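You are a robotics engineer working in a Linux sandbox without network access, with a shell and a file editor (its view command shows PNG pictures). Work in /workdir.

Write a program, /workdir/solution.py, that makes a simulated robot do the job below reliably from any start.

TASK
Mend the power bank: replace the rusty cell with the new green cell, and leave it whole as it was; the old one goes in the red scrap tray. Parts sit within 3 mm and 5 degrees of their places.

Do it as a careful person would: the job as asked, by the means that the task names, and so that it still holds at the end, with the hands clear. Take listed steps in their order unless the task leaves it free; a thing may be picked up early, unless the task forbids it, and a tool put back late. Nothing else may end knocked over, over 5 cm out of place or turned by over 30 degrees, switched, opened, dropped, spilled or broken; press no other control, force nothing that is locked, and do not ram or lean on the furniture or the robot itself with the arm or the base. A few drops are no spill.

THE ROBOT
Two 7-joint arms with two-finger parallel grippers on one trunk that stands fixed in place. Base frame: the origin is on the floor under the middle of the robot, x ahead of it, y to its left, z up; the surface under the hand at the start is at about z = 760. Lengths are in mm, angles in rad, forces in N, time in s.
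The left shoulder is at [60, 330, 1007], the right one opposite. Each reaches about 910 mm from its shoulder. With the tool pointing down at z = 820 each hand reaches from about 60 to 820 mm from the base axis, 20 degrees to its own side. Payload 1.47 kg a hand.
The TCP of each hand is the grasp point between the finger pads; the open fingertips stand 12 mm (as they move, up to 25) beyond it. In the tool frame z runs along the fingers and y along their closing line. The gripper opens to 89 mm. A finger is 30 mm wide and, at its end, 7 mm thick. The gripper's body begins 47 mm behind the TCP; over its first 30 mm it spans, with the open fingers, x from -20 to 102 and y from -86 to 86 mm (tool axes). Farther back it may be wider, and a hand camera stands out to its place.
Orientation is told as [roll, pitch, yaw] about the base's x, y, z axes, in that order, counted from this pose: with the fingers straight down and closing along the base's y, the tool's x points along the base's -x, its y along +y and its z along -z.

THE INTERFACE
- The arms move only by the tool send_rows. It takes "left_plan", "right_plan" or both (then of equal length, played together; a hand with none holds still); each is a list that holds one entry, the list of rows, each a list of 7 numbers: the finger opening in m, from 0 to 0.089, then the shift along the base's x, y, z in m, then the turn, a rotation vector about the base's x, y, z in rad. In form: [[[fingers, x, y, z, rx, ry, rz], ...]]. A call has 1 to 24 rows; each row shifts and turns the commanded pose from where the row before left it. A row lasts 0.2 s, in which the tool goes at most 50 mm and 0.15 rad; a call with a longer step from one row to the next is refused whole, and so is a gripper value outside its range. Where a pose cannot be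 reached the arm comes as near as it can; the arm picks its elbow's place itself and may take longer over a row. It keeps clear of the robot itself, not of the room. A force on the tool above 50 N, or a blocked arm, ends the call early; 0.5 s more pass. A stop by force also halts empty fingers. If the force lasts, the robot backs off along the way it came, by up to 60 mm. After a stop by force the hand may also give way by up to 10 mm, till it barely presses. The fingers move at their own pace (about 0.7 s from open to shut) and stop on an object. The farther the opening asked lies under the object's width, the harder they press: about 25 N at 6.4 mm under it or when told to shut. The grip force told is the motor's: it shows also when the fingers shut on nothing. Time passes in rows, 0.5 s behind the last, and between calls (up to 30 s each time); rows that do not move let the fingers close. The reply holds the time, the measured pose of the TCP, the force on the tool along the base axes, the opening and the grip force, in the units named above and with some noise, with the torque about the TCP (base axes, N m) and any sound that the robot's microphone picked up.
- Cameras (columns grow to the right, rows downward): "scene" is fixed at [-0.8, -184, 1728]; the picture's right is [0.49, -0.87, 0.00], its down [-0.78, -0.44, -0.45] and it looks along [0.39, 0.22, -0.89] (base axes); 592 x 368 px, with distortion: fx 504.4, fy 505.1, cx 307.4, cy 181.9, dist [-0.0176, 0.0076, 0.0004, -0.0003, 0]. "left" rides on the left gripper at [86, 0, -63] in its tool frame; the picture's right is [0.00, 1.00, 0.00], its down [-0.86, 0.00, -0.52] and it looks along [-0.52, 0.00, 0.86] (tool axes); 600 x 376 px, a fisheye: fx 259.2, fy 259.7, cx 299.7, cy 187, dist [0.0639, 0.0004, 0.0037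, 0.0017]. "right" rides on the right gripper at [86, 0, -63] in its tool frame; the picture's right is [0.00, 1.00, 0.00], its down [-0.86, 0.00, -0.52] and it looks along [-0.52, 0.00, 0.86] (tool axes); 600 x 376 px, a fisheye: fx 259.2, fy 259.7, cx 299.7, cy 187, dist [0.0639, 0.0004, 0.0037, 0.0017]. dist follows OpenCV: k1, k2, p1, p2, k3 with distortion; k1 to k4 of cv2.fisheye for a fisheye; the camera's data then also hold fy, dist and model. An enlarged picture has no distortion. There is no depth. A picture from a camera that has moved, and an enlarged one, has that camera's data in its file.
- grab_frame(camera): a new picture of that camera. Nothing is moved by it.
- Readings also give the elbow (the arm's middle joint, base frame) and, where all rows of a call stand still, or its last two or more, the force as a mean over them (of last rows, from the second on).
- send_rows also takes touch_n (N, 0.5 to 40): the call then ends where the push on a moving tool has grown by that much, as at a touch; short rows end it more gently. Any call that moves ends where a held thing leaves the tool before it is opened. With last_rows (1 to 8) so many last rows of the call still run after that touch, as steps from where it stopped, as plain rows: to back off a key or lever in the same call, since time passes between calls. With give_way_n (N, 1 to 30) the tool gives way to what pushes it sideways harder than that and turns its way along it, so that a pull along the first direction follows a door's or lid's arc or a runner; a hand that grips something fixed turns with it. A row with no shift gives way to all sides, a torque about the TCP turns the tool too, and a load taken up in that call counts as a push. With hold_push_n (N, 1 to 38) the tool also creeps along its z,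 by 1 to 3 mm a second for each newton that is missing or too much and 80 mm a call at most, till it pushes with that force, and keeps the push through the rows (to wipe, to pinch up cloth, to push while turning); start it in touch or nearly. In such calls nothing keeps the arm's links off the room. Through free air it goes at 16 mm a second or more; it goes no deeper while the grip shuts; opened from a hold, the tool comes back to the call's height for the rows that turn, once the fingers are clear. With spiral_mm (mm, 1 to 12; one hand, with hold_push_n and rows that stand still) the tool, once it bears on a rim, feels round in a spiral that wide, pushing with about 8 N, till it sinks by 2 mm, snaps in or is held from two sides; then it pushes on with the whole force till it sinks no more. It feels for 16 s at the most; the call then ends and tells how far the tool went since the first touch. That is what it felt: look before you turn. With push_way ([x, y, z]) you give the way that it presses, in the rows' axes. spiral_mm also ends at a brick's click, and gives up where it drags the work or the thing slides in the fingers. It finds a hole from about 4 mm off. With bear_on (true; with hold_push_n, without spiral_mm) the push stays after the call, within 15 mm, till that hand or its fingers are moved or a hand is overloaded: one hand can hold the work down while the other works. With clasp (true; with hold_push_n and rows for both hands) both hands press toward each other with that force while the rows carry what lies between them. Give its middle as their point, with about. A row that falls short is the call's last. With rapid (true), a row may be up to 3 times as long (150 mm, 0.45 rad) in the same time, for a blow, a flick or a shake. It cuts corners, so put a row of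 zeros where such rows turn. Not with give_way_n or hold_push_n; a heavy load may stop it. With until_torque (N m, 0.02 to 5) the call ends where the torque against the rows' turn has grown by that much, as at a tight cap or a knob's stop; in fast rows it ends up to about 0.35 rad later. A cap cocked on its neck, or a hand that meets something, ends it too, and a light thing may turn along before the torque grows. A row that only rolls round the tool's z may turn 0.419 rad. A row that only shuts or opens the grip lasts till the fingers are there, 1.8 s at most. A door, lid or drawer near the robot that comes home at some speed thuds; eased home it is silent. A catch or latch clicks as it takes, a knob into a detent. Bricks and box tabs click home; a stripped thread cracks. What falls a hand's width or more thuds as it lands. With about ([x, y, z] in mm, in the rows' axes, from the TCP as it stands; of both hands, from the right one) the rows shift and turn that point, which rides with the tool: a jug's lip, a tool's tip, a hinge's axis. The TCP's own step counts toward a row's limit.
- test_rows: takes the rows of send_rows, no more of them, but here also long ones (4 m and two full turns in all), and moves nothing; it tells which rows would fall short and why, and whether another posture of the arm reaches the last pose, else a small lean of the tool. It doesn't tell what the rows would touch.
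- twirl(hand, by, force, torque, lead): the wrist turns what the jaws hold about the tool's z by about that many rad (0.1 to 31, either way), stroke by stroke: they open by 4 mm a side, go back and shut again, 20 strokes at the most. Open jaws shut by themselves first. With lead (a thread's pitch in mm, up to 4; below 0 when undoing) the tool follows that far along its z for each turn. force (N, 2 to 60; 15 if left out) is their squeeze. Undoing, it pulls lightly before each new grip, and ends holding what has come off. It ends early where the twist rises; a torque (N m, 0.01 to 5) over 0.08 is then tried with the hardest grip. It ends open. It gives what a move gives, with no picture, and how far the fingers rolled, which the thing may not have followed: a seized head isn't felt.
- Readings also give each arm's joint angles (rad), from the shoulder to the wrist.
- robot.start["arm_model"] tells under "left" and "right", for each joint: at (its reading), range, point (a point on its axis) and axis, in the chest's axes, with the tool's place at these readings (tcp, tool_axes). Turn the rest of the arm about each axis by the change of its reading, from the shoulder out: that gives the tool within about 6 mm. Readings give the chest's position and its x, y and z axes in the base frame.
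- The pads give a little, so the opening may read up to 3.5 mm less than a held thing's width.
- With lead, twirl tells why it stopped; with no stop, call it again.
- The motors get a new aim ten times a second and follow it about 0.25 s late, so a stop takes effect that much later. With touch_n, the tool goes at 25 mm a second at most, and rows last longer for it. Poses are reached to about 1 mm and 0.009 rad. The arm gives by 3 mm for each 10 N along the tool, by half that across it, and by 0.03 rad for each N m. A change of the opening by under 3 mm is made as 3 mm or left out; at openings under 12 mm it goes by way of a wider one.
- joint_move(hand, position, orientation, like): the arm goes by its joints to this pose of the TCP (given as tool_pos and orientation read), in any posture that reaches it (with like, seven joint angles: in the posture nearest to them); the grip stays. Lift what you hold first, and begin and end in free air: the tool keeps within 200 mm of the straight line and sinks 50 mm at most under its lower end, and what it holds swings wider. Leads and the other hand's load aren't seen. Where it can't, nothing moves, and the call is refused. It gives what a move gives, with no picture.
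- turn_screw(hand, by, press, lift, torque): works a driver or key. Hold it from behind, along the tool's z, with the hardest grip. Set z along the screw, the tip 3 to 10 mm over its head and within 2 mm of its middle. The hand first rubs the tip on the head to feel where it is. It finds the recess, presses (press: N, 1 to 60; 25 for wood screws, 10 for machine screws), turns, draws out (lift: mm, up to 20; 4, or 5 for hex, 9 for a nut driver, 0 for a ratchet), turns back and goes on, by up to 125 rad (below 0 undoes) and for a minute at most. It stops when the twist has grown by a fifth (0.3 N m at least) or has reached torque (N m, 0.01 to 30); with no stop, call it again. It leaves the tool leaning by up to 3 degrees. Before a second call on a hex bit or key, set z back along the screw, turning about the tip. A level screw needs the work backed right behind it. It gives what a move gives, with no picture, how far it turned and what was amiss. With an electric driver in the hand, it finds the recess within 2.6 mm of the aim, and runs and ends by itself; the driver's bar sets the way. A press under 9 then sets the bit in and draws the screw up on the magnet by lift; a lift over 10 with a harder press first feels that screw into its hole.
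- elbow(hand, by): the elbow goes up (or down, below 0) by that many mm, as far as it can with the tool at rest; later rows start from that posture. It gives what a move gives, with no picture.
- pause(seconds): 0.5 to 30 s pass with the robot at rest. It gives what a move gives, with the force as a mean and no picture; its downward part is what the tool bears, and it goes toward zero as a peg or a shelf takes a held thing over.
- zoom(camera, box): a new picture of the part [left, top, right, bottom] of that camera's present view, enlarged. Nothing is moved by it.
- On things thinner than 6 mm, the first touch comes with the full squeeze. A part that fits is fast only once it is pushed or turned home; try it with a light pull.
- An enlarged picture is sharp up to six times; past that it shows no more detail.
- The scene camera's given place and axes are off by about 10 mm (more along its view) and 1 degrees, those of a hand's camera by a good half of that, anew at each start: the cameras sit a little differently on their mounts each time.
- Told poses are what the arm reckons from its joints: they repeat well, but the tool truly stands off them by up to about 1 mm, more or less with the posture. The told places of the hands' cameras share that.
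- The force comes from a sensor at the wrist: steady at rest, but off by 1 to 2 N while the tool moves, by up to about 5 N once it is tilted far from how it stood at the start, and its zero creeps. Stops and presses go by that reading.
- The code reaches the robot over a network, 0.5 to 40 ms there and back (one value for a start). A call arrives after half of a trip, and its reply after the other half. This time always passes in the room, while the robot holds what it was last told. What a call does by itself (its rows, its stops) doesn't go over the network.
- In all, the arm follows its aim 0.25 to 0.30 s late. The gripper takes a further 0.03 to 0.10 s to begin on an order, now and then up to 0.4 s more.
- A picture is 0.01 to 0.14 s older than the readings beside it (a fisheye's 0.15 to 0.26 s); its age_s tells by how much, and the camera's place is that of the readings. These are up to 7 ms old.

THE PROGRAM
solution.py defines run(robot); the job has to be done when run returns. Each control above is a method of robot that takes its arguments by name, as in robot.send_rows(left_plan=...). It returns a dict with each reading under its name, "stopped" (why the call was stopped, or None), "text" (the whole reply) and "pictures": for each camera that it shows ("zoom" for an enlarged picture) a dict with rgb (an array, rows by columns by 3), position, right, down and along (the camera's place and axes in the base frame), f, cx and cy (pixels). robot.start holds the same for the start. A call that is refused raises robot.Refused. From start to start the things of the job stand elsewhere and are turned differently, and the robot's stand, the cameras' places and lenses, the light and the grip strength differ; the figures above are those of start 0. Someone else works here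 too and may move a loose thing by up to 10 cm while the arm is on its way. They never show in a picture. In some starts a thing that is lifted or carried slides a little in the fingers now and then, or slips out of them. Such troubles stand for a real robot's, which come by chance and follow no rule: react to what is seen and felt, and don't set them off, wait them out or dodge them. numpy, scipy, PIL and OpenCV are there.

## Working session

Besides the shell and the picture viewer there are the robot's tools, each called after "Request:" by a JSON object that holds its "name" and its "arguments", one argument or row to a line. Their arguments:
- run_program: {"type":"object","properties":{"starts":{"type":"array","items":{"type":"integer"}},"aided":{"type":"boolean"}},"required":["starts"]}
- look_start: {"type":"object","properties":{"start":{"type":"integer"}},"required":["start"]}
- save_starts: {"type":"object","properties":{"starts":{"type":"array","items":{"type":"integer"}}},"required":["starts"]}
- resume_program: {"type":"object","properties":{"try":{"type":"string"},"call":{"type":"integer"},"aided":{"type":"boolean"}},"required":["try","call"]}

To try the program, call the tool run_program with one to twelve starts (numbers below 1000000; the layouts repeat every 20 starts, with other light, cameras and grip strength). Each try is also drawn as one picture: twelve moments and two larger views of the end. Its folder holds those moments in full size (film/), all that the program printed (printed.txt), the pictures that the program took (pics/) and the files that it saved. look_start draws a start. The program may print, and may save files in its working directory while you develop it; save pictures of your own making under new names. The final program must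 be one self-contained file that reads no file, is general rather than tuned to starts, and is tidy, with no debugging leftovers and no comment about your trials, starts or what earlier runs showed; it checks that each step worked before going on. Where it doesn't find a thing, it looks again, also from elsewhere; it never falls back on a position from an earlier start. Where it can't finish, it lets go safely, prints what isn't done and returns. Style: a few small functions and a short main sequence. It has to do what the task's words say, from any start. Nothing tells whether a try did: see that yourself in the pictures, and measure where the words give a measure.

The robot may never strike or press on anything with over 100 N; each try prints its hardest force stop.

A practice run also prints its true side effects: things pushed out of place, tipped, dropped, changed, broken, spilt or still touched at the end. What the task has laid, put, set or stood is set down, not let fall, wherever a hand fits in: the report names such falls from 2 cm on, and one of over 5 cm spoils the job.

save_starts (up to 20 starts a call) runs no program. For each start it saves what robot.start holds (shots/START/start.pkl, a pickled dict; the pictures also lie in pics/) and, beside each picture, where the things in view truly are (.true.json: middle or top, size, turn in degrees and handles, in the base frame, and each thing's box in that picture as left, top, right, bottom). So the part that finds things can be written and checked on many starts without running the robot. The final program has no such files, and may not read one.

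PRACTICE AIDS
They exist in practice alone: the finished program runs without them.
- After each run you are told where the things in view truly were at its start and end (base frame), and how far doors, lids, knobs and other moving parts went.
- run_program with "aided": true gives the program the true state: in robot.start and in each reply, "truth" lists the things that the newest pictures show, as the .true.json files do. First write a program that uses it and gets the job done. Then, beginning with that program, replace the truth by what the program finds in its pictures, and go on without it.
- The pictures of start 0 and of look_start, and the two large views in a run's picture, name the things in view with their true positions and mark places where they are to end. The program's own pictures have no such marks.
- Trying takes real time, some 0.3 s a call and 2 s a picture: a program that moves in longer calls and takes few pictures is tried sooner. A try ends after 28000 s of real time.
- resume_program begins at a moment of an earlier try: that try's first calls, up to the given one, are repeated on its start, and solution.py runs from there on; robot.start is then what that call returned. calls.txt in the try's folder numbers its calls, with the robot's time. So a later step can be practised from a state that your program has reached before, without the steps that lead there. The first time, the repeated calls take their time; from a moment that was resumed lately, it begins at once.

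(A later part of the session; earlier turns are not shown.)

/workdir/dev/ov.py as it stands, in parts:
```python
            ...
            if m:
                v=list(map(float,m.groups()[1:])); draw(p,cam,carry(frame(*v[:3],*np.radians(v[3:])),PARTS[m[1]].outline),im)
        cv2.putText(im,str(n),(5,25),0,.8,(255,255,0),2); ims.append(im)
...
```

Request:
{"name": "run_program", "arguments": {
  "starts": [2,0],
  "aided": true
}}

```text
start 2: the program ran to its end; ended at 240 s after 157 calls; force stops 0; side effects: bank case is still touched; bank cell old is still touched; picture: runs/020_start2/film.png
truly, at the start (base frame, mm): power bank case middle [462.0, -157.0, 773.0], turned -93.0 degrees; green cell middle [572.0, -263.0, 769.0], turned -76.0 degrees; power bank lid middle [462.0, -157.0, 780.0], turned -93.0 degrees; red scrap tray top [414.0, 172.0, 764.0], turned -78.0 degrees; cell rest middle [457.0, -8.0, 766.0], turned -98.0 degrees; red scrap tray middle [414.0, 172.0, 772.0], turned -78.0 degrees; leaflet middle [604.0, 190.0, 893.0], turned -90.0 degrees; suction cup middle [750.0, -160.0, 781.0], turned 90.0 degrees
truly, at the end (base frame, mm): power bank case middle [442.0, -391.0, 805.0], turned 90.0 degrees; green cell middle [572.0, -263.0, 769.0], turned -76.0 degrees; green cell middle [428.0, -404.0, 796.0], turned 90.0 degrees; cell clip middle [535.0, -507.0, 763.0], turned 90.0 degrees; power bank lid middle [440.0, -548.0, 770.0], turned 90.0 degrees; rusty cell middle [457.0, -402.0, 796.0], turned 90.0 degrees; red scrap tray top [414.0, 172.0, 764.0], turned -78.0 degrees; cell rest middle [457.0, -8.0, 766.0], turned -98.0 degrees; suction cup middle [750.0, -160.0, 781.0], turned 90.0 degrees
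truly, parts that move: screwdriver swivel cap turns from 0 (shut) to 360 (open) degrees: -0 at the start, -0 to -0 on the way, -0 at the end
dismantle: the clip is not between the fingers
dismantle: the clip is not between the fingers
dismantle: the clip is not between the fingers
dismantle: the clip is not between the fingers

start 0: the program ran to its end; ended at 385 s after 287 calls; force stops 0; side effects: none; picture: runs/020_start0/film.png
truly, at the start (base frame, mm): power bank case middle [395.0, -224.0, 773.0], turned -19.0 degrees; green cell middle [511.0, -167.0, 769.0], turned 2.0 degrees; power bank lid middle [395.0, -224.0, 780.0], turned -19.0 degrees; red scrap tray top [311.0, 131.0, 764.0], turned -95.0 degrees; leaflet middle [486.0, 161.0, 893.0], turned -89.0 degrees; cell rest middle [334.0, -17.0, 766.0], turned -68.0 degrees; warming plate middle [685.0, 50.0, 794.0], turned 90.0 degrees; red scrap tray middle [311.0, 131.0, 772.0], turned -95.0 degrees; suction cup middle [650.0, -210.0, 781.0], turned 90.0 degrees; warming plate cord middle [672.0, 255.0, 767.0]; magnifying glass middle [845.0, -40.0, 769.0], turned 98.0 degrees
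truly, at the end (base frame, mm): power bank case middle [395.0, -224.0, 773.0], turned 161.0 degrees; green cell middle [415.0, -216.0, 772.0], turned 161.0 degrees; power bank lid middle [395.0, -224.0, 780.0], turned 161.0 degrees; rusty cell middle [310.0, 118.0, 773.0], turned 85.0 degrees; red scrap tray top [311.0, 131.0, 764.0], turned -95.0 degrees; cell rest middle [334.0, -17.0, 766.0], turned -68.0 degrees; suction cup middle [650.0, -210.0, 781.0], turned 90.0 degrees; red scrap tray middle [311.0, 131.0, 772.0], turned -95.0 degrees; leaflet middle [486.0, 161.0, 893.0], turned -89.0 degrees; warming plate middle [685.0, 50.0, 794.0], turned 90.0 degrees
truly, parts that move: screwdriver swivel cap turns from 0 (shut) to 360 (open) degrees: -0 at the start, -0 to -0 on the way, -0 at the end
done
```

```bash
cd /workdir && cut -c1-220 runs/020_start0/log.txt | grep -v " truth " | grep -v measure | head -150
```

```text
#5 travel [(330.0 -200.0 1100.0 y-17.2 p0.0)] -> None clear inf j7 -2.447 elbow 1278.0
#6 travel [(330.0 -140.0 1100.0 y-0.0 p-0.0)] -> None clear inf j7 -2.597 elbow 1289.9
#8 travel [(329.9 -140.4 1099.8 y-0.2 p0.4)] -> None clear inf j7 -2.597 elbow 1289.9
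#10 find [scrap tray] -> (299.7 133.3 760.0 y84.2 p-0.0) 
#10 travel [(329.9 -140.4 1099.8 y-0.2 p0.4)] -> None clear 172 j7 -2.597 elbow 1289.9
#12 find [power bank] -> (385.3 -230.1 760.0 y160.9 p-0.0) 
#15 travel [(295.3 -290.1 990.0 y90.0 p-0.0)] -> None clear 199 j7 1.021 elbow 1154.8
#18 travel [(455.3 -260.1 990.0 y90.0 p-0.0)] -> None clear 148 j7 1.168 elbow 1234.9
#22 travel [(385.3 -240.1 890.0 y90.0 p-0.0)] -> None clear 128 j7 1.121 elbow 1194.9
#26 travel [(375.3 -260.1 900.0 y179.9 p-0.0)] -> None clear 133 j7 -0.272 elbow 1255.9
#30 travel [(385.3 -250.1 890.0 y-90.1 p-0.0)] -> None clear 84 j7 -1.613 elbow 1287.8
#32 calibrate [(385.3 -230.1 760.0 y160.9 p-0.0)] -> (395.3 -224.5 760.0 y160.6 p-0.0) 
#34 travel [(330.0 -140.0 1100.0 y-0.0 p-0.0)] -> None clear 182 j7 -2.768 elbow 1280.0
#34 travel [(330.6 -139.8 1099.7 y0.1 p-0.3)] -> None clear 182 j7 -2.768 elbow 1280.0
#36 find [new cell] -> (509.2 -167.9 760.0 y2.1 p-0.0) 
#36 survey [] -> None [393.0 -50.5 (323.0 -290.5 760.0 y90.0 p-0.0)]
#36 best_hold [(0.0 0.0 34.9 y-0.0 p-0.0) (395.3 -224.5 760.0 y160.6 p-0.0)] -> (0.0 0.0 34.9 y180.0 p-0.0) 
#38 travel [(395.3 -224.5 836.9 y-19.4 p-0.0)] -> None clear 100 j7 -2.594 elbow 1303.9
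#40 best_hold [(0.0 0.0 34.9 y-0.0 p-0.0) (395.1 -224.2 760.0 y160.9 p-0.0)] -> (0.0 0.0 34.9 y180.0 p-0.0) 
#40 best_hold [(0.0 0.0 34.9 y-0.0 p-0.0) (395.1 -224.2 760.0 y160.9 p-0.0)] -> (0.0 0.0 34.9 y180.0 p-0.0) 
#47 feel [(395.1 -224.2 794.9 y-19.1 p-0.0) 3] -> 0.0 r(395.1 -223.9 794.9 y-19.2 p-0.1) F[-0.3 -0.3  0.2] op73.9/0.1
#48 grip [power bank] -> None r(395.2 -224.0 795.2 y-19.2 p-0.0) F[-0.2 -0.1  0.1] op58.1/24.8
#48 take [power bank (395.3 -224.5 760.0 y160.6 p-0.0)] -> [(395.1 -224.2 760.0 y160.9 p-0.0) (-0.0 -0.2 35.2 y179.9 p-0.0)] 
#51 travel [(323.0 -305.7 833.4 y90.0 p-25.8)] -> None clear 230 j7 0.703 elbow 1283.9
#53 held [power bank (0.0 0.0 34.9 y-0.0 p-0.0) [0 1 2 3 4]] -> (-0.1 0.1 34.9 y0.1 p-0.2) 
#53 travel [(322.9 -305.8 833.4 y90.1 p-26.0)] -> None clear 230 j7 0.705 elbow 1283.9
#57 feel [(322.2 -272.0 803.2 y90.0 p64.3) 4 5] -> 0.4 l(322.6 -272.2 804.5 y89.8 p64.2) F[-0.2  0.2 -0.1] op75.9/0.1
#58 grip [case] -> None l(322.2 -271.3 804.4 y89.8 p64.2) F[-0.6  0.   0.2] op58.1/24.7
#58 clamp [] -> None 
#59 reply 96.3 ['heard: pop'] [322.5, -313.4, 854.3]
#62 travel [(323.0 -450.5 796.9 y90.0 p-0.0)] -> None clear 341 j7 0.794 elbow 1294.0
#63 feel [(323.0 -450.5 778.9 y90.0 p-0.0) 2] -> 6.8 r(322.7 -450.5 785.7 y90.1 p0.0) F[-0.2 -0.2 -0.2] op58.1/24.7
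#63 lower [lid (323.0 -450.5 760.0 y90.0 p-0.0) (0.0 0.0 24.9 y-0.0 p-0.0)] -> 0.8 
#65 put [lid [(323.0 -450.5 760.0 y90.0 p-0.0) (393.0 -450.5 760.0 y90.0 p-0.0) (463.0 -450.5 760.0 y90.0 p-0.0)] (0.0 0.0 24.9 y-0.0 p-0.0)] -> (322.7 -450.5 760.0 y90.1 p-0.0) 
#65 draw_off [lid (0.0 0.0 24.9 y-0.0 p-0.0)] -> None 
#67 travel [(322.3 -335.7 874.8 y90.0 p-25.7)] -> None clear 261 j7 0.717 elbow 1278.1
#76 feel [(322.7 -341.2 826.0 y90.1 p-25.7) 3] -> -0.2 r(322.1 -341.0 825.9 y90.2 p-25.7) F[-0.3 -0.3  0.2] op61.2/0.0
#77 grip [clip] -> None r(322.5 -341.2 826.0 y89.9 p-25.7) F[ 0.1 -0.2  0.2] op48.8/24.6
#78 reply 126.6 ['heard: pop'] [322.4, -349.5, 845.2]
#81 travel [(418.0 -410.5 793.5 y90.0 p-0.0)] -> None clear 301 j7 1.365 elbow 1300.1
#82 feel [(418.0 -410.5 775.5 y90.0 p-0.0) 2] -> 8.0 r(417.3 -410.5 783.5 y90.0 p-0.0) F[-0.6  0.1  1.6] op48.8/24.8
#82 lower [clip (418.0 -410.5 760.0 y90.0 p-0.0) (0.0 0.0 21.5 y-0.0 p-0.0)] -> 2.0 
#84 put [clip [(418.0 -410.5 760.0 y90.0 p-0.0) (488.0 -410.5 760.0 y90.0 p-0.0) (558.0 -410.5 760.0 y90.0 p-0.0)] (0.0 0.0 21.5 y-0.0 p-0.0)] -> (417.3 -410.5 760.0 y90.0 p-0.0) 
#84 draw_off [clip (0.0 0.0 21.5 y-0.0 p-0.0)] -> None 
#86 travel [(322.2 -335.7 874.9 y90.0 p-25.7)] -> None clear 261 j7 0.71 elbow 1277.1
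#95 feel [(322.4 -303.5 844.6 y90.0 p-25.7) 3] -> -0.7 r(322.2 -302.9 844.1 y89.9 p-25.5) F[-0.1 -0.4  0. ] op60.7/0.0
#96 grip [clip] -> None r(322.4 -303.0 844.2 y89.9 p-25.5) F[-0.4 -0.5  0.1] op48.8/24.4
#97 reply 154.2 ['heard: pop'] [322.5, -311.7, 862.9]
#100 travel [(418.0 -470.5 793.5 y90.0 p-0.0)] -> None clear 363 j7 1.295 elbow 1296.0
#101 feel [(418.0 -470.5 775.5 y90.0 p-0.0) 2] -> 8.1 r(418.0 -470.4 783.6 y90.0 p0.2) F[-0.6  0.2  2.9] op48.8/24.8
#101 lower [clip (418.0 -470.5 760.0 y90.0 p-0.0) (0.0 0.0 21.5 y-0.0 p-0.0)] -> 2.1 
#103 put [clip [(418.0 -470.5 760.0 y90.0 p-0.0) (488.0 -470.5 760.0 y90.0 p-0.0) (558.0 -470.5 760.0 y90.0 p-0.0)] (0.0 0.0 21.5 y-0.0 p-0.0)] -> (418.2 -470.5 760.0 y90.0 p-0.0) 
#103 draw_off [clip (0.0 0.0 21.5 y-0.0 p-0.0)] -> None 
#105 travel [(322.2 -335.7 874.9 y90.0 p-25.7)] -> None clear 260 j7 0.696 elbow 1275.0
#111 feel [(322.5 -328.0 812.8 y90.3 p-25.2) 3] -> 0.5 r(322.5 -328.3 813.2 y90.3 p-24.8) F[-0.3 -0.4  0. ] op73.9/0.0
#112 grip [case] -> None r(322.7 -328.5 813.2 y90.7 p-24.8) F[-0.1 -0.3  0.6] op58.3/24.7
#117 travel [(323.0 -320.5 795.4 y90.0 p-0.0)] -> None clear 212 j7 1.018 elbow 1260.9
#118 feel [(323.0 -320.5 777.4 y90.0 p-0.0) 2] -> 10.0 r(323.5 -320.8 787.4 y89.8 p0.3) F[-0.5 -0.7  1.2] op58.3/24.4
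#118 lower [case (323.0 -290.5 760.0 y90.0 p-0.0) (-30.0 0.0 23.4 y-0.0 p-0.0)] -> 4.0 
#120 put [case [(323.0 -290.5 760.0 y90.0 p-0.0) (393.0 -290.5 760.0 y90.0 p-0.0) (463.0 -290.5 760.0 y90.0 p-0.0)] (-30.0 0.0 23.4 y-0.0 p-0.0)] -> (323.7 -290.9 760.0 y89.8 p-0.0) 
#123 dismantle [] -> None 
#123 best_hold [(0.0 0.0 35.0 y-0.0 p-0.0) (323.7 -290.9 760.0 y89.8 p-0.0)] -> (0.0 0.0 35.0 y-0.0 p-0.0) 
#125 travel [(323.8 -265.9 835.0 y89.8 p-0.0)] -> None clear 156 j7 1.182 elbow 1230.0
#127 best_hold [(0.0 0.0 35.0 y-0.0 p-0.0) (323.4 -290.4 761.5 y89.8 p-0.0)] -> (0.0 0.0 35.0 y-0.0 p-0.0) 
#127 contents new cell 0.62 -0.57
#127 contents rusty cell -0.36 0.27
#129 travel [(323.3 -315.4 836.5 y-90.2 p-0.0)] -> None clear 154 j7 -1.686 elbow 1285.9
#133 travel [(337.9 -305.5 826.7 y-90.2 p-0.0)] -> None clear 144 j7 -1.667 elbow 1293.0
#138 feel [(337.9 -305.5 796.7 y-90.2 p-0.0)] -> 0.2 r(338.4 -305.5 796.9 y-90.2 p0.3) F[-0.2  0.1  1. ] op22.0/0.0
#139 grip [rusty cell] -> None r(338.2 -305.6 796.8 y-90.2 p0.3) F[-0.4 -0.2  0.4] op17.6/16.5
#142 travel [(298.5 121.4 832.5 y-95.8 p-0.0)] -> None clear 63 j7 -0.059 elbow 1254.1
#145 travel [(310.0 119.2 832.5 y-94.7 p-0.0)] -> None clear 54 j7 -0.096 elbow 1251.9
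#147 look_at_tray [] -> True 
#148 travel [(310.1 119.2 808.5 y-94.7 p-0.0)] -> None clear 44 j7 -0.07 elbow 1243.9
#149 feel [(310.1 119.2 790.5 y-94.7 p-0.0) 2] -> 7.6 r(310.3 118.6 798.1 y-94.7 p0.3) F[-0.6 -0.3  0.9] op17.6/17.0
#149 lower [rusty cell (310.1 119.2 760.0 y-94.7 p-0.0) (0.0 0.0 32.5 y-0.0 p-0.0) 764.0] -> 1.6 
#151 travel [(310.1 119.2 832.5 y-94.7 p-0.0)] -> None clear 54 j7 -0.103 elbow 1253.9
#153 look_at_tray [] -> True 
#153 scrap_old_cell [] -> None 
#153 best_hold [(0.0 0.0 35.0 y-0.0 p-0.0) (323.5 -290.4 761.6 y89.8 p-0.0)] -> (0.0 0.0 35.0 y180.0 p-0.0) 
#155 travel [(323.4 -315.4 836.6 y-90.2 p-0.0)] -> None clear 153 j7 -1.7 elbow 1285.0
#157 best_hold [(0.0 0.0 35.0 y-0.0 p-0.0) (324.1 -290.7 761.5 y90.2 p-0.0)] -> (0.0 0.0 35.0 y180.0 p-0.0) 
#157 contents new cell 0.65 -0.59
#157 contents None -0.55 -0.66
#157 best_hold [(0.0 0.0 31.7 y-0.0 p-0.0) (509.2 -167.9 760.0 y2.1 p-0.0) (338.6 -305.7 764.1 y90.2 p-0.0)] -> (0.0 0.0 31.7 y180.0 p-0.0) 
#159 travel [(509.2 -167.9 833.7 y-177.9 p-0.0)] -> None clear 45 j7 0.501 elbow 1278.1
#161 best_hold [(0.0 0.0 31.7 y-0.0 p-0.0) (511.0 -166.7 760.0 y1.9 p-0.0) (338.6 -305.7 764.1 y90.2 p-0.0)] -> (0.0 0.0 31.7 y180.0 p-0.0) 
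#161 best_hold [(0.0 0.0 31.7 y-0.0 p-0.0) (511.0 -166.7 760.0 y1.9 p-0.0) (338.6 -305.7 764.1 y90.2 p-0.0)] -> (0.0 0.0 31.7 y180.0 p-0.0) 
#168 feel [(511.0 -166.7 791.7 y-178.1 p-0.0) 3] -> 0.4 r(511.0 -166.4 792.1 y-178.0 p0.1) F[-0.2 -0.3  0.2] op34.1/0.1
#169 grip [new cell] -> None r(511.1 -166.4 792.2 y-177.9 p0.1) F[-0.5 -0.3  0.4] op18.0/20.5
#169 take [new cell (509.2 -167.9 760.0 y2.1 p-0.0) None [(338.6 -305.7 764.1 y90.2 p-0.0)] ] -> [(511.0 -166.7 760.0 y1.9 p-0.0) (0.1 0.3 32.2 y-179.8 p0.1)] 
#171 travel [(324.1 -315.7 833.2 y-89.8 p-0.0)] -> None clear 153 j7 -1.745 elbow 1283.9
#175 held [new cell (0.1 0.3 32.2 y-179.8 p0.1)] -> (-0.1 0.3 31.8 y179.9 p0.1) 
#177 travel [(338.3 -305.8 828.2 y-90.0 p-0.0)] -> None clear 143 j7 -1.695 elbow 1290.7
#179 feel [(338.3 -305.8 796.2 y-90.0 p-0.0)] -> -0.7 r(338.1 -305.9 795.5 y-89.9 p0.1) F[-0.4 -0.4 -0.2] op18.0/20.4
#181 best_hold [(0.0 0.0 35.0 y-0.0 p-0.0) (323.8 -290.7 761.7 y90.0 p-0.0)] -> (0.0 0.0 35.0 y180.0 p-0.0) 
#183 travel [(323.8 -315.7 836.7 y-90.0 p-0.0)] -> None clear 153 j7 -1.749 elbow 1282.9
#185 best_hold [(0.0 0.0 35.0 y-0.0 p-0.0) (321.3 -290.6 761.4 y90.1 p-0.0)] -> (0.0 0.0 35.0 y180.0 p-0.0) 
#185 contents new cell 0.66 -0.58
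#185 contents new cell 0.68 -0.64
#185 fit_new_cell [] -> None 
#185 best_hold [(0.0 0.0 23.5 y-0.0 p-0.0) (418.0 -410.5 760.0 y90.0 p-0.0)] -> (0.0 0.0 23.5 y180.0 p-0.0) 
#187 travel [(418.0 -410.5 825.5 y-90.0 p-0.0)] -> None clear 249 j7 -1.833 elbow 1302.9
#189 best_hold [(0.0 0.0 23.5 y-0.0 p-0.0) (417.3 -410.2 760.0 y89.6 p-0.0)] -> (0.0 0.0 23.5 y180.0 p-0.0) 
#189 best_hold [(0.0 0.0 23.5 y-0.0 p-0.0) (417.3 -410.2 760.0 y89.6 p-0.0)] -> (0.0 0.0 23.5 y180.0 p-0.0) 
#194 feel [(417.3 -410.2 783.5 y-90.4 p-0.0) 3] -> 0.2 r(417.8 -409.5 783.7 y-90.4 p0.1) F[-0.5 -0.3  0. ] op65.1/0.0
#195 grip [clip] -> None r(417.6 -409.6 783.6 y-90.4 p0.1) F[-0.6 -0.4  0.1] op48.8/24.7
#195 take [clip (418.0 -410.5 760.0 y90.0 p-0.0)] -> [(417.3 -410.2 760.0 y89.6 p-0.0) (0.6 -0.3 23.6 y180.0 p0.1)] 
#198 held [clip (0.6 -0.3 23.6 y180.0 p0.1)] -> (2.1 0.0 24.8 y-178.3 p0.1) 
#199 travel [(321.4 -315.6 824.9 y-89.9 p-0.0)] -> None clear 153 j7 -1.745 elbow 1285.9
#202 travel [(321.4 -282.5 826.6 y-88.0 p0.1)] -> None clear 119 j7 -1.676 elbow 1285.9
#206 feel [(321.2 -282.4 801.1 y-88.0 p0.1) 13 1] -> 9.1 r(321.4 -282.8 810.2 y-88.3 p0.3) F[-0.6 -0.4  1. ] op48.8/25.1
#206 pressed clip (0.4 0.1 2.1 y-0.3 p0.2) 
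#211 reply 291.8 ['heard: snap'] [321.5, -283.1, 805.5]
#211 feel [(321.2 -283.6 801.1 y-88.0 p0.1) 13 1] -> 4.4 r(321.5 -283.1 805.5 y-87.7 p0.1) F[-0.5 -0.7  2. ] op48.8/25.1
#211 pressed clip (0.7 0.2 -2.6 y0.2 p-0.0) heard: snap
#213 snap_on [clip (6.0 0.0 21.5 y-0.0 p-0.0)] -> None 
#213 best_hold [(0.0 0.0 23.5 y-0.0 p-0.0) (418.0 -470.5 760.0 y90.0 p-0.0)] -> (0.0 0.0 23.5 y180.0 p-0.0) 
#215 travel [(418.0 -470.5 825.5 y-90.0 p-0.0)] -> None clear 308 j7 -1.936 elbow 1301.0
#217 best_hold [(0.0 0.0 23.5 y-0.0 p-0.0) (418.3 -472.0 760.0 y89.4 p-0.0)] -> (0.0 0.0 23.5 y180.0 p-0.0) 
#217 best_hold [(0.0 0.0 23.5 y-0.0 p-0.0) (418.3 -472.0 760.0 y89.4 p-0.0)] -> (0.0 0.0 23.5 y180.0 p-0.0) 
#221 feel [(418.3 -472.0 783.5 y-90.6 p-0.0) 3] -> -0.3 r(418.0 -472.5 783.2 y-90.7 p0.1) F[-0.4 -0.3  0.2] op65.1/0.0
#222 grip [clip] -> None r(418.3 -472.4 783.5 y-90.3 p0.3) F[-0.5 -0.4  0.1] op49.3/25.2
#222 take [clip (418.0 -470.5 760.0 y90.0 p-0.0)] -> [(418.3 -472.0 760.0 y89.4 p-0.0) (-0.4 -0.0 23.5 y-179.7 p0.3)] 
#225 held [clip (-0.4 -0.0 23.5 y-179.7 p0.3)] -> (0.8 0.1 24.5 y-178.3 p0.3) 
#227 travel [(321.4 -315.5 825.4 y-89.7 p-0.0)] -> None clear 153 j7 -1.724 elbow 1287.1
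#230 travel [(321.8 -324.9 826.7 y-87.5 p0.3)] -> None clear 161 j7 -1.789 elbow 1287.1
#232 feel [(321.9 -324.7 801.2 y-87.5 p0.3) 13 1] -> 8.5 r(322.2 -324.9 809.7 y-87.4 p0.3) F[-0.4  0.1  1.3] op49.3/24.7
#232 pressed clip (0.1 0.4 1.5 y0.1 p0.0) 
#237 reply 326.7 ['heard: snap'] [329.2, -323.7, 811.9]
#237 feel [(322.0 -325.6 798.2 y-89.3 p-0.0) 40 1] -> 13.7 r(329.2 -323.7 811.9 y-89.4 p0.3) F[-3.5  3.8 30.9] op0.0/18.9
#237 top press clip (1.8 -7.2 -2.3 y179.9 p0.3) heard: snap
#238 snap_on [clip (-36.0 0.0 21.5 y-0.0 p-0.0)] -> None 
#238 best_hold [(0.0 0.0 24.9 y-0.0 p-0.0) (323.0 -450.5 760.0 y90.0 p-0.0)] -> (0.0 0.0 24.9 y180.0 p-0.0) 
#241 travel [(323.0 -450.5 826.9 y-90.0 p-0.0)] -> None clear 289 j7 -2.051 elbow 1298.8
#243 best_hold [(0.0 0.0 24.9 y-0.0 p-0.0) (322.8 -450.8 760.0 y90.1 p-0.0)] -> (0.0 0.0 24.9 y180.0 p-0.0) 
#243 best_hold [(0.0 0.0 24.9 y-0.0 p-0.0) (322.8 -450.8 760.0 y90.1 p-0.0)] -> (0.0 0.0 24.9 y180.0 p-0.0) 
#250 feel [(322.8 -450.8 784.9 y-89.9 p-0.0) 3] -> 0.3 r(323.1 -450.9 785.2 y-90.1 p-0.2) F[-0.5 -0.2  0.1] op73.9/0.1
#251 grip [lid] -> None r(323.1 -450.9 785.2 y-90.1 p-0.2) F[-0.9  0.1  2.4] op58.1/24.9
#251 take [lid (323.0 -450.5 760.0 y90.0 p-0.0)] -> [(322.8 -450.8 760.0 y90.1 p-0.0) (-0.1 -0.3 25.2 y179.8 p-0.2)] 
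#254 held [lid (-0.1 -0.3 25.2 y179.8 p-0.2)] -> (-0.2 0.1 25.3 y179.7 p-0.2) 
#256 travel [(391.8 -313.7 827.1 y-89.3 p-0.0)] -> None clear 151 j7 -1.655 elbow 1303.1
#259 travel [(321.7 -289.3 827.3 y-89.3 p-0.2)] -> None clear 126 j7 -1.649 elbow 1286.0
#261 feel [(321.6 -289.4 790.3 y-89.3 p-0.2) 13 1] -> 6.3 r(323.1 -289.1 796.6 y-89.3 p-0.2) F[-0.8 -0.6  1.6] op58.1/24.8
#261 pressed lid (-0.3 1.5 -0.7 y-0.1 p0.0) 
#266 reply 363.6 ['heard: snap'] [326.9, -286.8, 814.6]
#266 feel [(321.8 -289.2 801.6 y-89.0 p-0.0) 40 1] -> 13.0 r(326.9 -286.8 814.6 y-88.8 p0.1) F[-5.1 -2.7 29.2] op0.0/18.9
#266 top press lid (2.3 -5.2 -3.0 y-179.8 p0.1) heard: snap
#267 snap_on [lid (0.0 0.0 10.0 y-0.0 p-0.0)] -> None 
#267 best_hold [(0.0 0.0 34.9 y-0.0 p-0.0) (321.8 -289.2 760.0 y91.0 p-0.0) (395.1 -224.2 760.0 y160.9 p-0.0)] -> (0.0 0.0 34.9 y180.0 p-0.0) 
```

View /workdir/runs/020_start0/film.png

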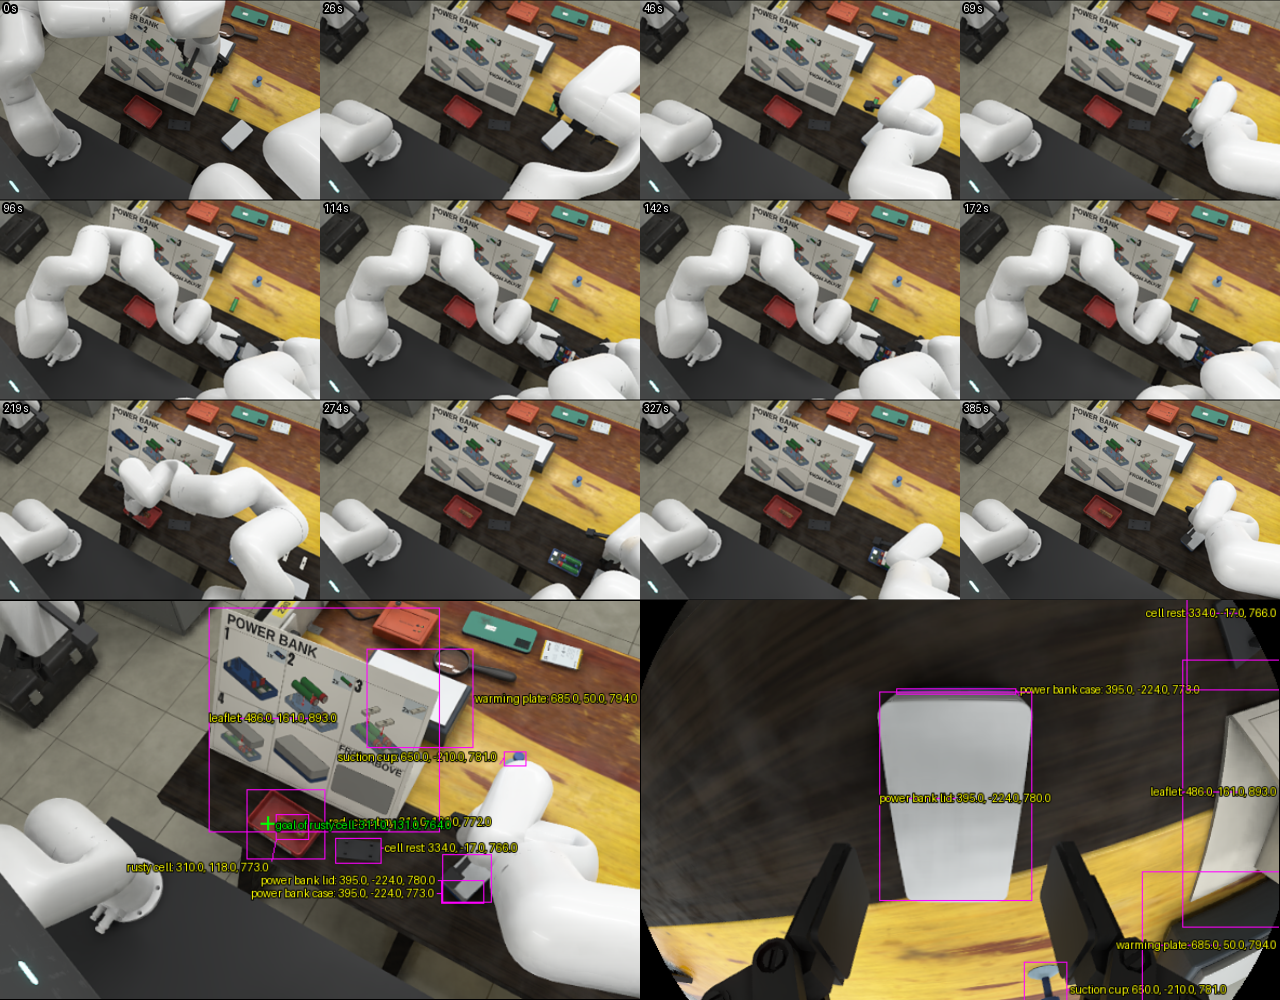

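```bash
cd /workdir && cut -c1-260 runs/020_start2/log.txt | sed -n '/clamp/,$p' | head -70
```

```text
#58 clamp [] -> None 
#59 reply 88.5 ['heard: pop'] [440.5, -408.9, 852.5]
#62 travel [(440.0 -547.0 796.9 y90.0 p-0.0)] -> None clear 470 j7 0.963 elbow 1283.9
#63 feel [(440.0 -547.0 778.9 y90.0 p-0.0) 2] -> 6.2 r(440.2 -546.4 785.1 y90.1 p-0.1) F[ 0.1 -0.1 -0.5] op57.9/27.4
#63 lower [lid (440.0 -547.0 760.0 y90.0 p-0.0) (0.0 0.0 24.9 y-0.0 p-0.0)] -> 0.2 
#65 put [lid [(440.0 -547.0 760.0 y90.0 p-0.0) (510.0 -547.0 760.0 y90.0 p-0.0) (580.0 -547.0 760.0 y90.0 p-0.0)] (0.0 0.0 24.9 y-0.0 p-0.0)] -> (440.1 -546.4 760.0 y90.1 p-0.0) 
#65 draw_off [lid (0.0 0.0 24.9 y-0.0 p-0.0)] -> None 
#67 travel [(441.4 -433.4 874.1 y89.9 p-25.5)] -> None clear 390 j7 0.826 elbow 1297.8
#69 truth case [440 -393 813] 90/26; green [572 -263 769] -76/36; green [426 -407 805] 90/27; clip [440 -431 808] 90/26; clip [440 -393 827] 90/26; lid [440 -548 770] 90/0; rusty [455 -407 805] 90/28
#69 measure [lid (441.4 -392.1 810.7 y89.9 p-25.5)] 4 -> None 0.00 0.15
#69 measure [lid (434.1 -330.7 839.9 y179.9 p-0.1)] 4 -> None 0.00 0.38
#69 measure [clip (441.3 -429.5 805.6 y89.9 p-25.5)] 4 -> (440.6 -428.9 805.7 y89.8 p-25.5) 1.00 1.00 1.00 1.00
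#69 measure [clip (441.5 -364.5 836.6 y89.9 p-25.5)] 4 -> None 0.00 0.28 0.00 0.00
#69 measure [clip (441.4 -402.4 818.5 y89.9 p-25.5)] 4 -> None 0.00 0.55 0.00 0.20
#69 measure [clip (441.4 -391.6 823.6 y89.9 p-25.5)] 4 -> (440.8 -391.2 824.1 y89.5 p-25.5) 1.00 1.00 0.97 0.97
#69 measure [clip (440.9 -391.2 823.9 y-90.1 p25.5)] 4 -> (440.8 -391.2 824.1 y-90.3 p25.5) 1.00 1.00 0.96 0.97
#69 measure [clip (440.4 -428.6 806.0 y89.9 p-25.5)] 4 -> (440.6 -429.0 805.7 y89.6 p-25.5) 1.00 1.00 1.00 0.19
#69 measure [clip (482.0 -324.2 855.8 y-171.1 p3.4)] 4 -> None 0.33 0.33 0.19 0.39
#76 feel [(440.6 -438.2 825.1 y89.8 p-25.5) 3] -> -0.6 r(440.0 -438.6 824.3 y89.4 p-25.5) F[-0.1 -0.5  0.5] op61.1/0.1
#77 grip [clip] -> None r(440.3 -438.8 824.7 y89.3 p-25.4) F[ 1.  -0.7  0.8] op48.8/28.4
#78 reply 116.6 ['heard: pop'] [440.0, -447.1, 842.3]
#81 travel [(535.0 -507.0 793.5 y90.0 p-0.0)] -> None clear 430 j7 1.063 elbow 1258.1
#82 feel [(535.0 -507.0 775.5 y90.0 p-0.0) 2] -> 7.7 r(535.4 -506.6 783.2 y90.2 p-0.1) F[ 0.  -0.4  0.7] op48.8/28.1
#82 lower [clip (535.0 -507.0 760.0 y90.0 p-0.0) (0.0 0.0 21.5 y-0.0 p-0.0)] -> 1.7 
#84 put [clip [(535.0 -507.0 760.0 y90.0 p-0.0) (605.0 -507.0 760.0 y90.0 p-0.0) (675.0 -507.0 760.0 y90.0 p-0.0)] (0.0 0.0 21.5 y-0.0 p-0.0)] -> (535.5 -506.6 760.0 y90.2 p-0.0) 
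#84 draw_off [clip (0.0 0.0 21.5 y-0.0 p-0.0)] -> None 
#86 travel [(441.5 -433.3 874.1 y89.9 p-25.5)] -> None clear 389 j7 0.827 elbow 1298.1
#88 truth case [440 -393 813] 90/26; green [572 -263 769] -76/36; green [426 -407 805] 90/28; clip [440 -393 827] 90/26; lid [440 -548 770] 90/0; rusty [455 -407 805] 90/28
#88 measure [lid (441.5 -392.0 810.7 y89.9 p-25.5)] 4 -> None 0.00 0.18
#88 measure [lid (437.1 -332.8 838.9 y179.9 p-0.1)] 4 -> None 0.00 0.33
#88 measure [lid (434.7 -325.6 842.3 y179.9 p-0.1)] 4 -> None 0.26 0.38
#88 measure [clip (441.4 -429.4 805.6 y89.9 p-25.5)] 4 -> None 0.00 0.00 0.00 0.17
#88 measure [clip (441.6 -364.4 836.6 y89.9 p-25.5)] 4 -> None 0.00 0.29 0.00 0.17
#88 measure [clip (441.5 -402.3 818.5 y89.9 p-25.5)] 4 -> None 0.15 0.46 0.19 0.20
#88 measure [clip (441.5 -391.5 823.6 y89.9 p-25.5)] 4 -> (440.6 -391.3 824.2 y89.7 p-25.5) 1.00 1.00 0.99 0.99
#88 measure [clip (440.5 -391.0 823.9 y-90.1 p25.5)] 4 -> (440.6 -391.3 824.2 y-90.2 p25.5) 1.00 1.00 0.99 0.99
#88 measure [clip (457.4 -422.6 808.8 y-177.2 p1.1)] 4 -> None 0.41 0.49 0.46 0.57
#94 feel [(440.7 -400.5 843.6 y89.7 p-25.5) 3] -> 0.0 r(440.4 -400.0 843.9 y90.0 p-25.2) F[-0.2 -0.8  0.3] op60.8/0.1
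#95 grip [clip] -> None r(440.4 -399.9 843.9 y90.0 p-25.2) F[ 0.1 -0.7  0.2] op48.8/27.4
#96 reply 142.0 ['heard: pop'] [440.3, -408.2, 862.1]
#99 travel [(535.0 -567.0 793.5 y90.0 p-0.0)] -> None clear 489 j7 0.941 elbow 1245.9
#100 feel [(535.0 -567.0 775.5 y90.0 p-0.0) 2] -> 7.7 r(535.0 -566.9 783.2 y89.8 p-0.2) F[-0.5 -0.5  0.9] op48.8/27.1
#100 lower [clip (535.0 -567.0 760.0 y90.0 p-0.0) (0.0 0.0 21.5 y-0.0 p-0.0)] -> 1.7 
#102 put [clip [(535.0 -567.0 760.0 y90.0 p-0.0) (605.0 -567.0 760.0 y90.0 p-0.0) (675.0 -567.0 760.0 y90.0 p-0.0)] (0.0 0.0 21.5 y-0.0 p-0.0)] -> (534.9 -566.8 760.0 y89.8 p-0.0) 
#102 draw_off [clip (0.0 0.0 21.5 y-0.0 p-0.0)] -> None 
#104 travel [(441.5 -433.4 874.1 y89.9 p-25.5)] -> None clear 390 j7 0.826 elbow 1298.0
#106 truth case [440 -393 813] 90/26; green [572 -263 769] -76/36; green [426 -407 805] 90/28; lid [440 -548 770] 90/0; rusty [455 -407 805] 90/28
#106 measure [lid (441.5 -392.1 810.7 y89.9 p-25.5)] 4 -> None 0.00 0.14
#106 measure [lid (439.6 -333.4 838.6 y179.9 p-0.1)] 4 -> None 0.00 0.16
#106 measure [lid (434.2 -328.0 841.2 y179.9 p-0.1)] 4 -> None 0.00 0.42
#106 measure [clip (441.4 -429.5 805.6 y89.9 p-25.5)] 4 -> None 0.00 0.00 0.00 0.19
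#106 measure [clip (441.6 -364.5 836.6 y89.9 p-25.5)] 4 -> None 0.00 0.31 0.00 0.22
#106 measure [clip (441.5 -402.4 818.5 y89.9 p-25.5)] 4 -> None 0.20 0.18 0.23 0.21
#106 measure [clip (441.5 -391.6 823.6 y89.9 p-25.5)] 4 -> None 0.18 0.20 0.22 0.22
#106 measure [clip (456.0 -414.2 812.9 y179.9 p-0.1)] 4 -> (461.1 -402.1 810.8 y-180.0 p-0.0) 0.51 0.75 0.64 0.72
#106 measure [clip (429.5 -409.6 815.1 y179.9 p-0.1)] 4 -> None 0.26 0.41 0.19 0.39
#106 measure [clip (469.5 -395.5 821.8 y168.8 p-4.4)] 4 -> None 0.21 0.31 0.26 0.39
#113 feel [(461.2 -411.4 830.2 y0.0 p0.0) 3] -> 2.2 r(461.3 -413.1 831.9 y-0.1 p-0.2) F[ 0.1 -1.1  0.6] op61.1/0.7
#115 grip [clip] RAISED the clip is not between the fingers
#115 dismantle [] RAISED the clip is not between the fingers
#116 recover [] -> None 
#118 travel [(441.8 -433.4 871.3 y89.9 p-25.9)] -> None clear 390 j7 0.812 elbow 1298.0
#120 truth case [441 -393 811] 90/26; green [572 -263 769] -76/36; green [427 -406 803] 90/28; lid [440 -548 770] 90/0; rusty [455 -406 802] 90/28
#120 measure [lid (441.6 -391.6 808.2 y89.9 p-25.9)] 4 -> None 0.00 0.26
#120 measure [lid (439.0 -326.6 839.8 y170.2 p-4.0)] 4 -> None 0.00 0.25
#120 measure [clip (441.5 -429.0 802.8 y89.9 p-25.9)] 4 -> None 0.00 0.17 0.00 0.17
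#120 measure [clip (441.8 -364.3 834.3 y89.9 p-25.9)] 4 -> None 0.00 0.28 0.00 0.00
#120 measure [clip (441.6 -402.1 815.9 y89.9 p-25.9)] 4 -> None 0.20 0.00 0.23 0.20
#120 measure [clip (441.7 -391.3 821.2 y89.9 p-25.9)] 4 -> None 0.22 0.21 0.21 0.21
#120 measure [clip (456.4 -411.1 811.5 y177.9 p-1.0)] 4 -> (460.7 -409.0 810.5 y179.1 p-0.5) 0.51 0.79 0.41 0.57
```

```bash
cd /workdir && sed -i 's/PARTS\[m\[1\]\].outline)/PARTS[m[1]].outlines[0])/' dev/ov.py && python3 dev/ov.py runs/020_start2 69 106 && cp pics/m.png pics/m1.png && python3 dev/ov.py runs/020_start0 189 198 217 225 254 258 && python3 -c "
import cv2,numpy as np
a=cv2.imread('pics/m1.png');b=cv2.imread('pics/m.png')
a=np.pad(a,((0,0),(0,b.shape[1]-a.shape[1]),(0,0)))
cv2.imwrite('pics/m.png',np.vstack([a,b]))"; grep -E "^#(189|198|217|225|254|258|200|201|229) " runs/020_start0/log.txt | cut -c1-260
```

```text
#189 truth case [321 -291 773] 91/0; green [336 -306 772] 91/9; clip [417 -410 763] 90/0; clip [418 -472 763] 88/0; lid [322 -451 770] 90/0
#189 measure [clip (418.0 -410.5 760.0 y90.0 p-0.0)] 3 -> (417.3 -410.2 760.0 y89.6 p-0.0) 0.99 0.99 0.99 0.99
#189 best_hold [(0.0 0.0 23.5 y-0.0 p-0.0) (417.3 -410.2 760.0 y89.6 p-0.0)] -> (0.0 0.0 23.5 y180.0 p-0.0) 
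#189 best_hold [(0.0 0.0 23.5 y-0.0 p-0.0) (417.3 -410.2 760.0 y89.6 p-0.0)] -> (0.0 0.0 23.5 y180.0 p-0.0) 
#198 truth case [321 -291 773] 91/0; green [336 -306 772] 91/9; clip [418 -409 802] 90/0; clip [418 -472 763] 88/0; lid [322 -451 770] 90/0
#198 measure [clip (417.4 -409.8 799.6 y89.6 p0.0)] 4 -> (417.8 -411.5 798.2 y87.9 p0.0) 0.90 0.36 0.91 0.64
#198 held [clip (0.6 -0.3 23.6 y180.0 p0.1)] -> (2.1 0.0 24.8 y-178.3 p0.1) 
#201 truth case [321 -291 773] 91/0; green [336 -306 772] 91/9; green [306 -307 772] 91/9; clip [321 -316 805] 91/0; lid [322 -451 770] 90/0
#201 measure [case (321.3 -290.6 761.4 y90.1 p-0.0)] 4 -> (321.3 -290.5 761.9 y90.3 p-0.0) 0.84 0.84
#217 truth case [321 -289 773] 91/0; green [337 -304 772] 91/9; clip [418 -472 763] 88/0; lid [322 -451 770] 90/0
#217 measure [clip (418.0 -470.5 760.0 y90.0 p-0.0)] 3 -> (418.3 -472.0 760.0 y89.4 p-0.0) 0.76 0.38 1.00 0.99
#217 best_hold [(0.0 0.0 23.5 y-0.0 p-0.0) (418.3 -472.0 760.0 y89.4 p-0.0)] -> (0.0 0.0 23.5 y180.0 p-0.0) 
#217 best_hold [(0.0 0.0 23.5 y-0.0 p-0.0) (418.3 -472.0 760.0 y89.4 p-0.0)] -> (0.0 0.0 23.5 y180.0 p-0.0) 
#225 truth case [321 -289 773] 91/0; green [337 -304 772] 91/9; clip [418 -471 803] 89/0; lid [322 -451 770] 90/0
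#225 measure [clip (418.2 -471.8 799.5 y89.4 p0.0)] 4 -> (418.3 -473.2 798.7 y88.0 p0.0) 0.94 0.30 0.97 0.97
#225 held [clip (-0.4 -0.0 23.5 y-179.7 p0.3)] -> (0.8 0.1 24.5 y-178.3 p0.3) 
#229 truth case [321 -289 773] 91/0; green [337 -304 772] 91/9; green [307 -306 772] 91/9; clip [321 -283 785] 93/0; clip [321 -315 805] 89/0; lid [322 -451 770] 90/0
#229 measure [case (321.3 -290.5 761.9 y90.3 p-0.0)] 4 -> (321.5 -289.6 762.2 y90.7 p-0.0) 0.81 0.74
#254 truth case [321 -289 773] 92/0; green [336 -304 772] 92/9; lid [323 -451 810] 90/0
#254 measure [lid (322.4 -450.8 799.8 y90.1 p-0.1)] 4 -> (322.9 -450.5 799.6 y90.1 p-0.1) 0.94 0.94
#254 held [lid (-0.1 -0.3 25.2 y179.8 p-0.2)] -> (-0.2 0.1 25.3 y179.7 p-0.2) 
#258 truth case [321 -289 773] 92/0; green [336 -304 772] 92/9; green [307 -306 772] 92/10; clip [321 -283 785] 94/0; clip [323 -325 785] 88/0; lid [391 -314 813] 91/0
#258 measure [case (321.5 -289.6 762.2 y90.7 p-0.0)] 4 -> (321.8 -289.2 762.1 y91.0 p-0.0) 0.53 0.53
```

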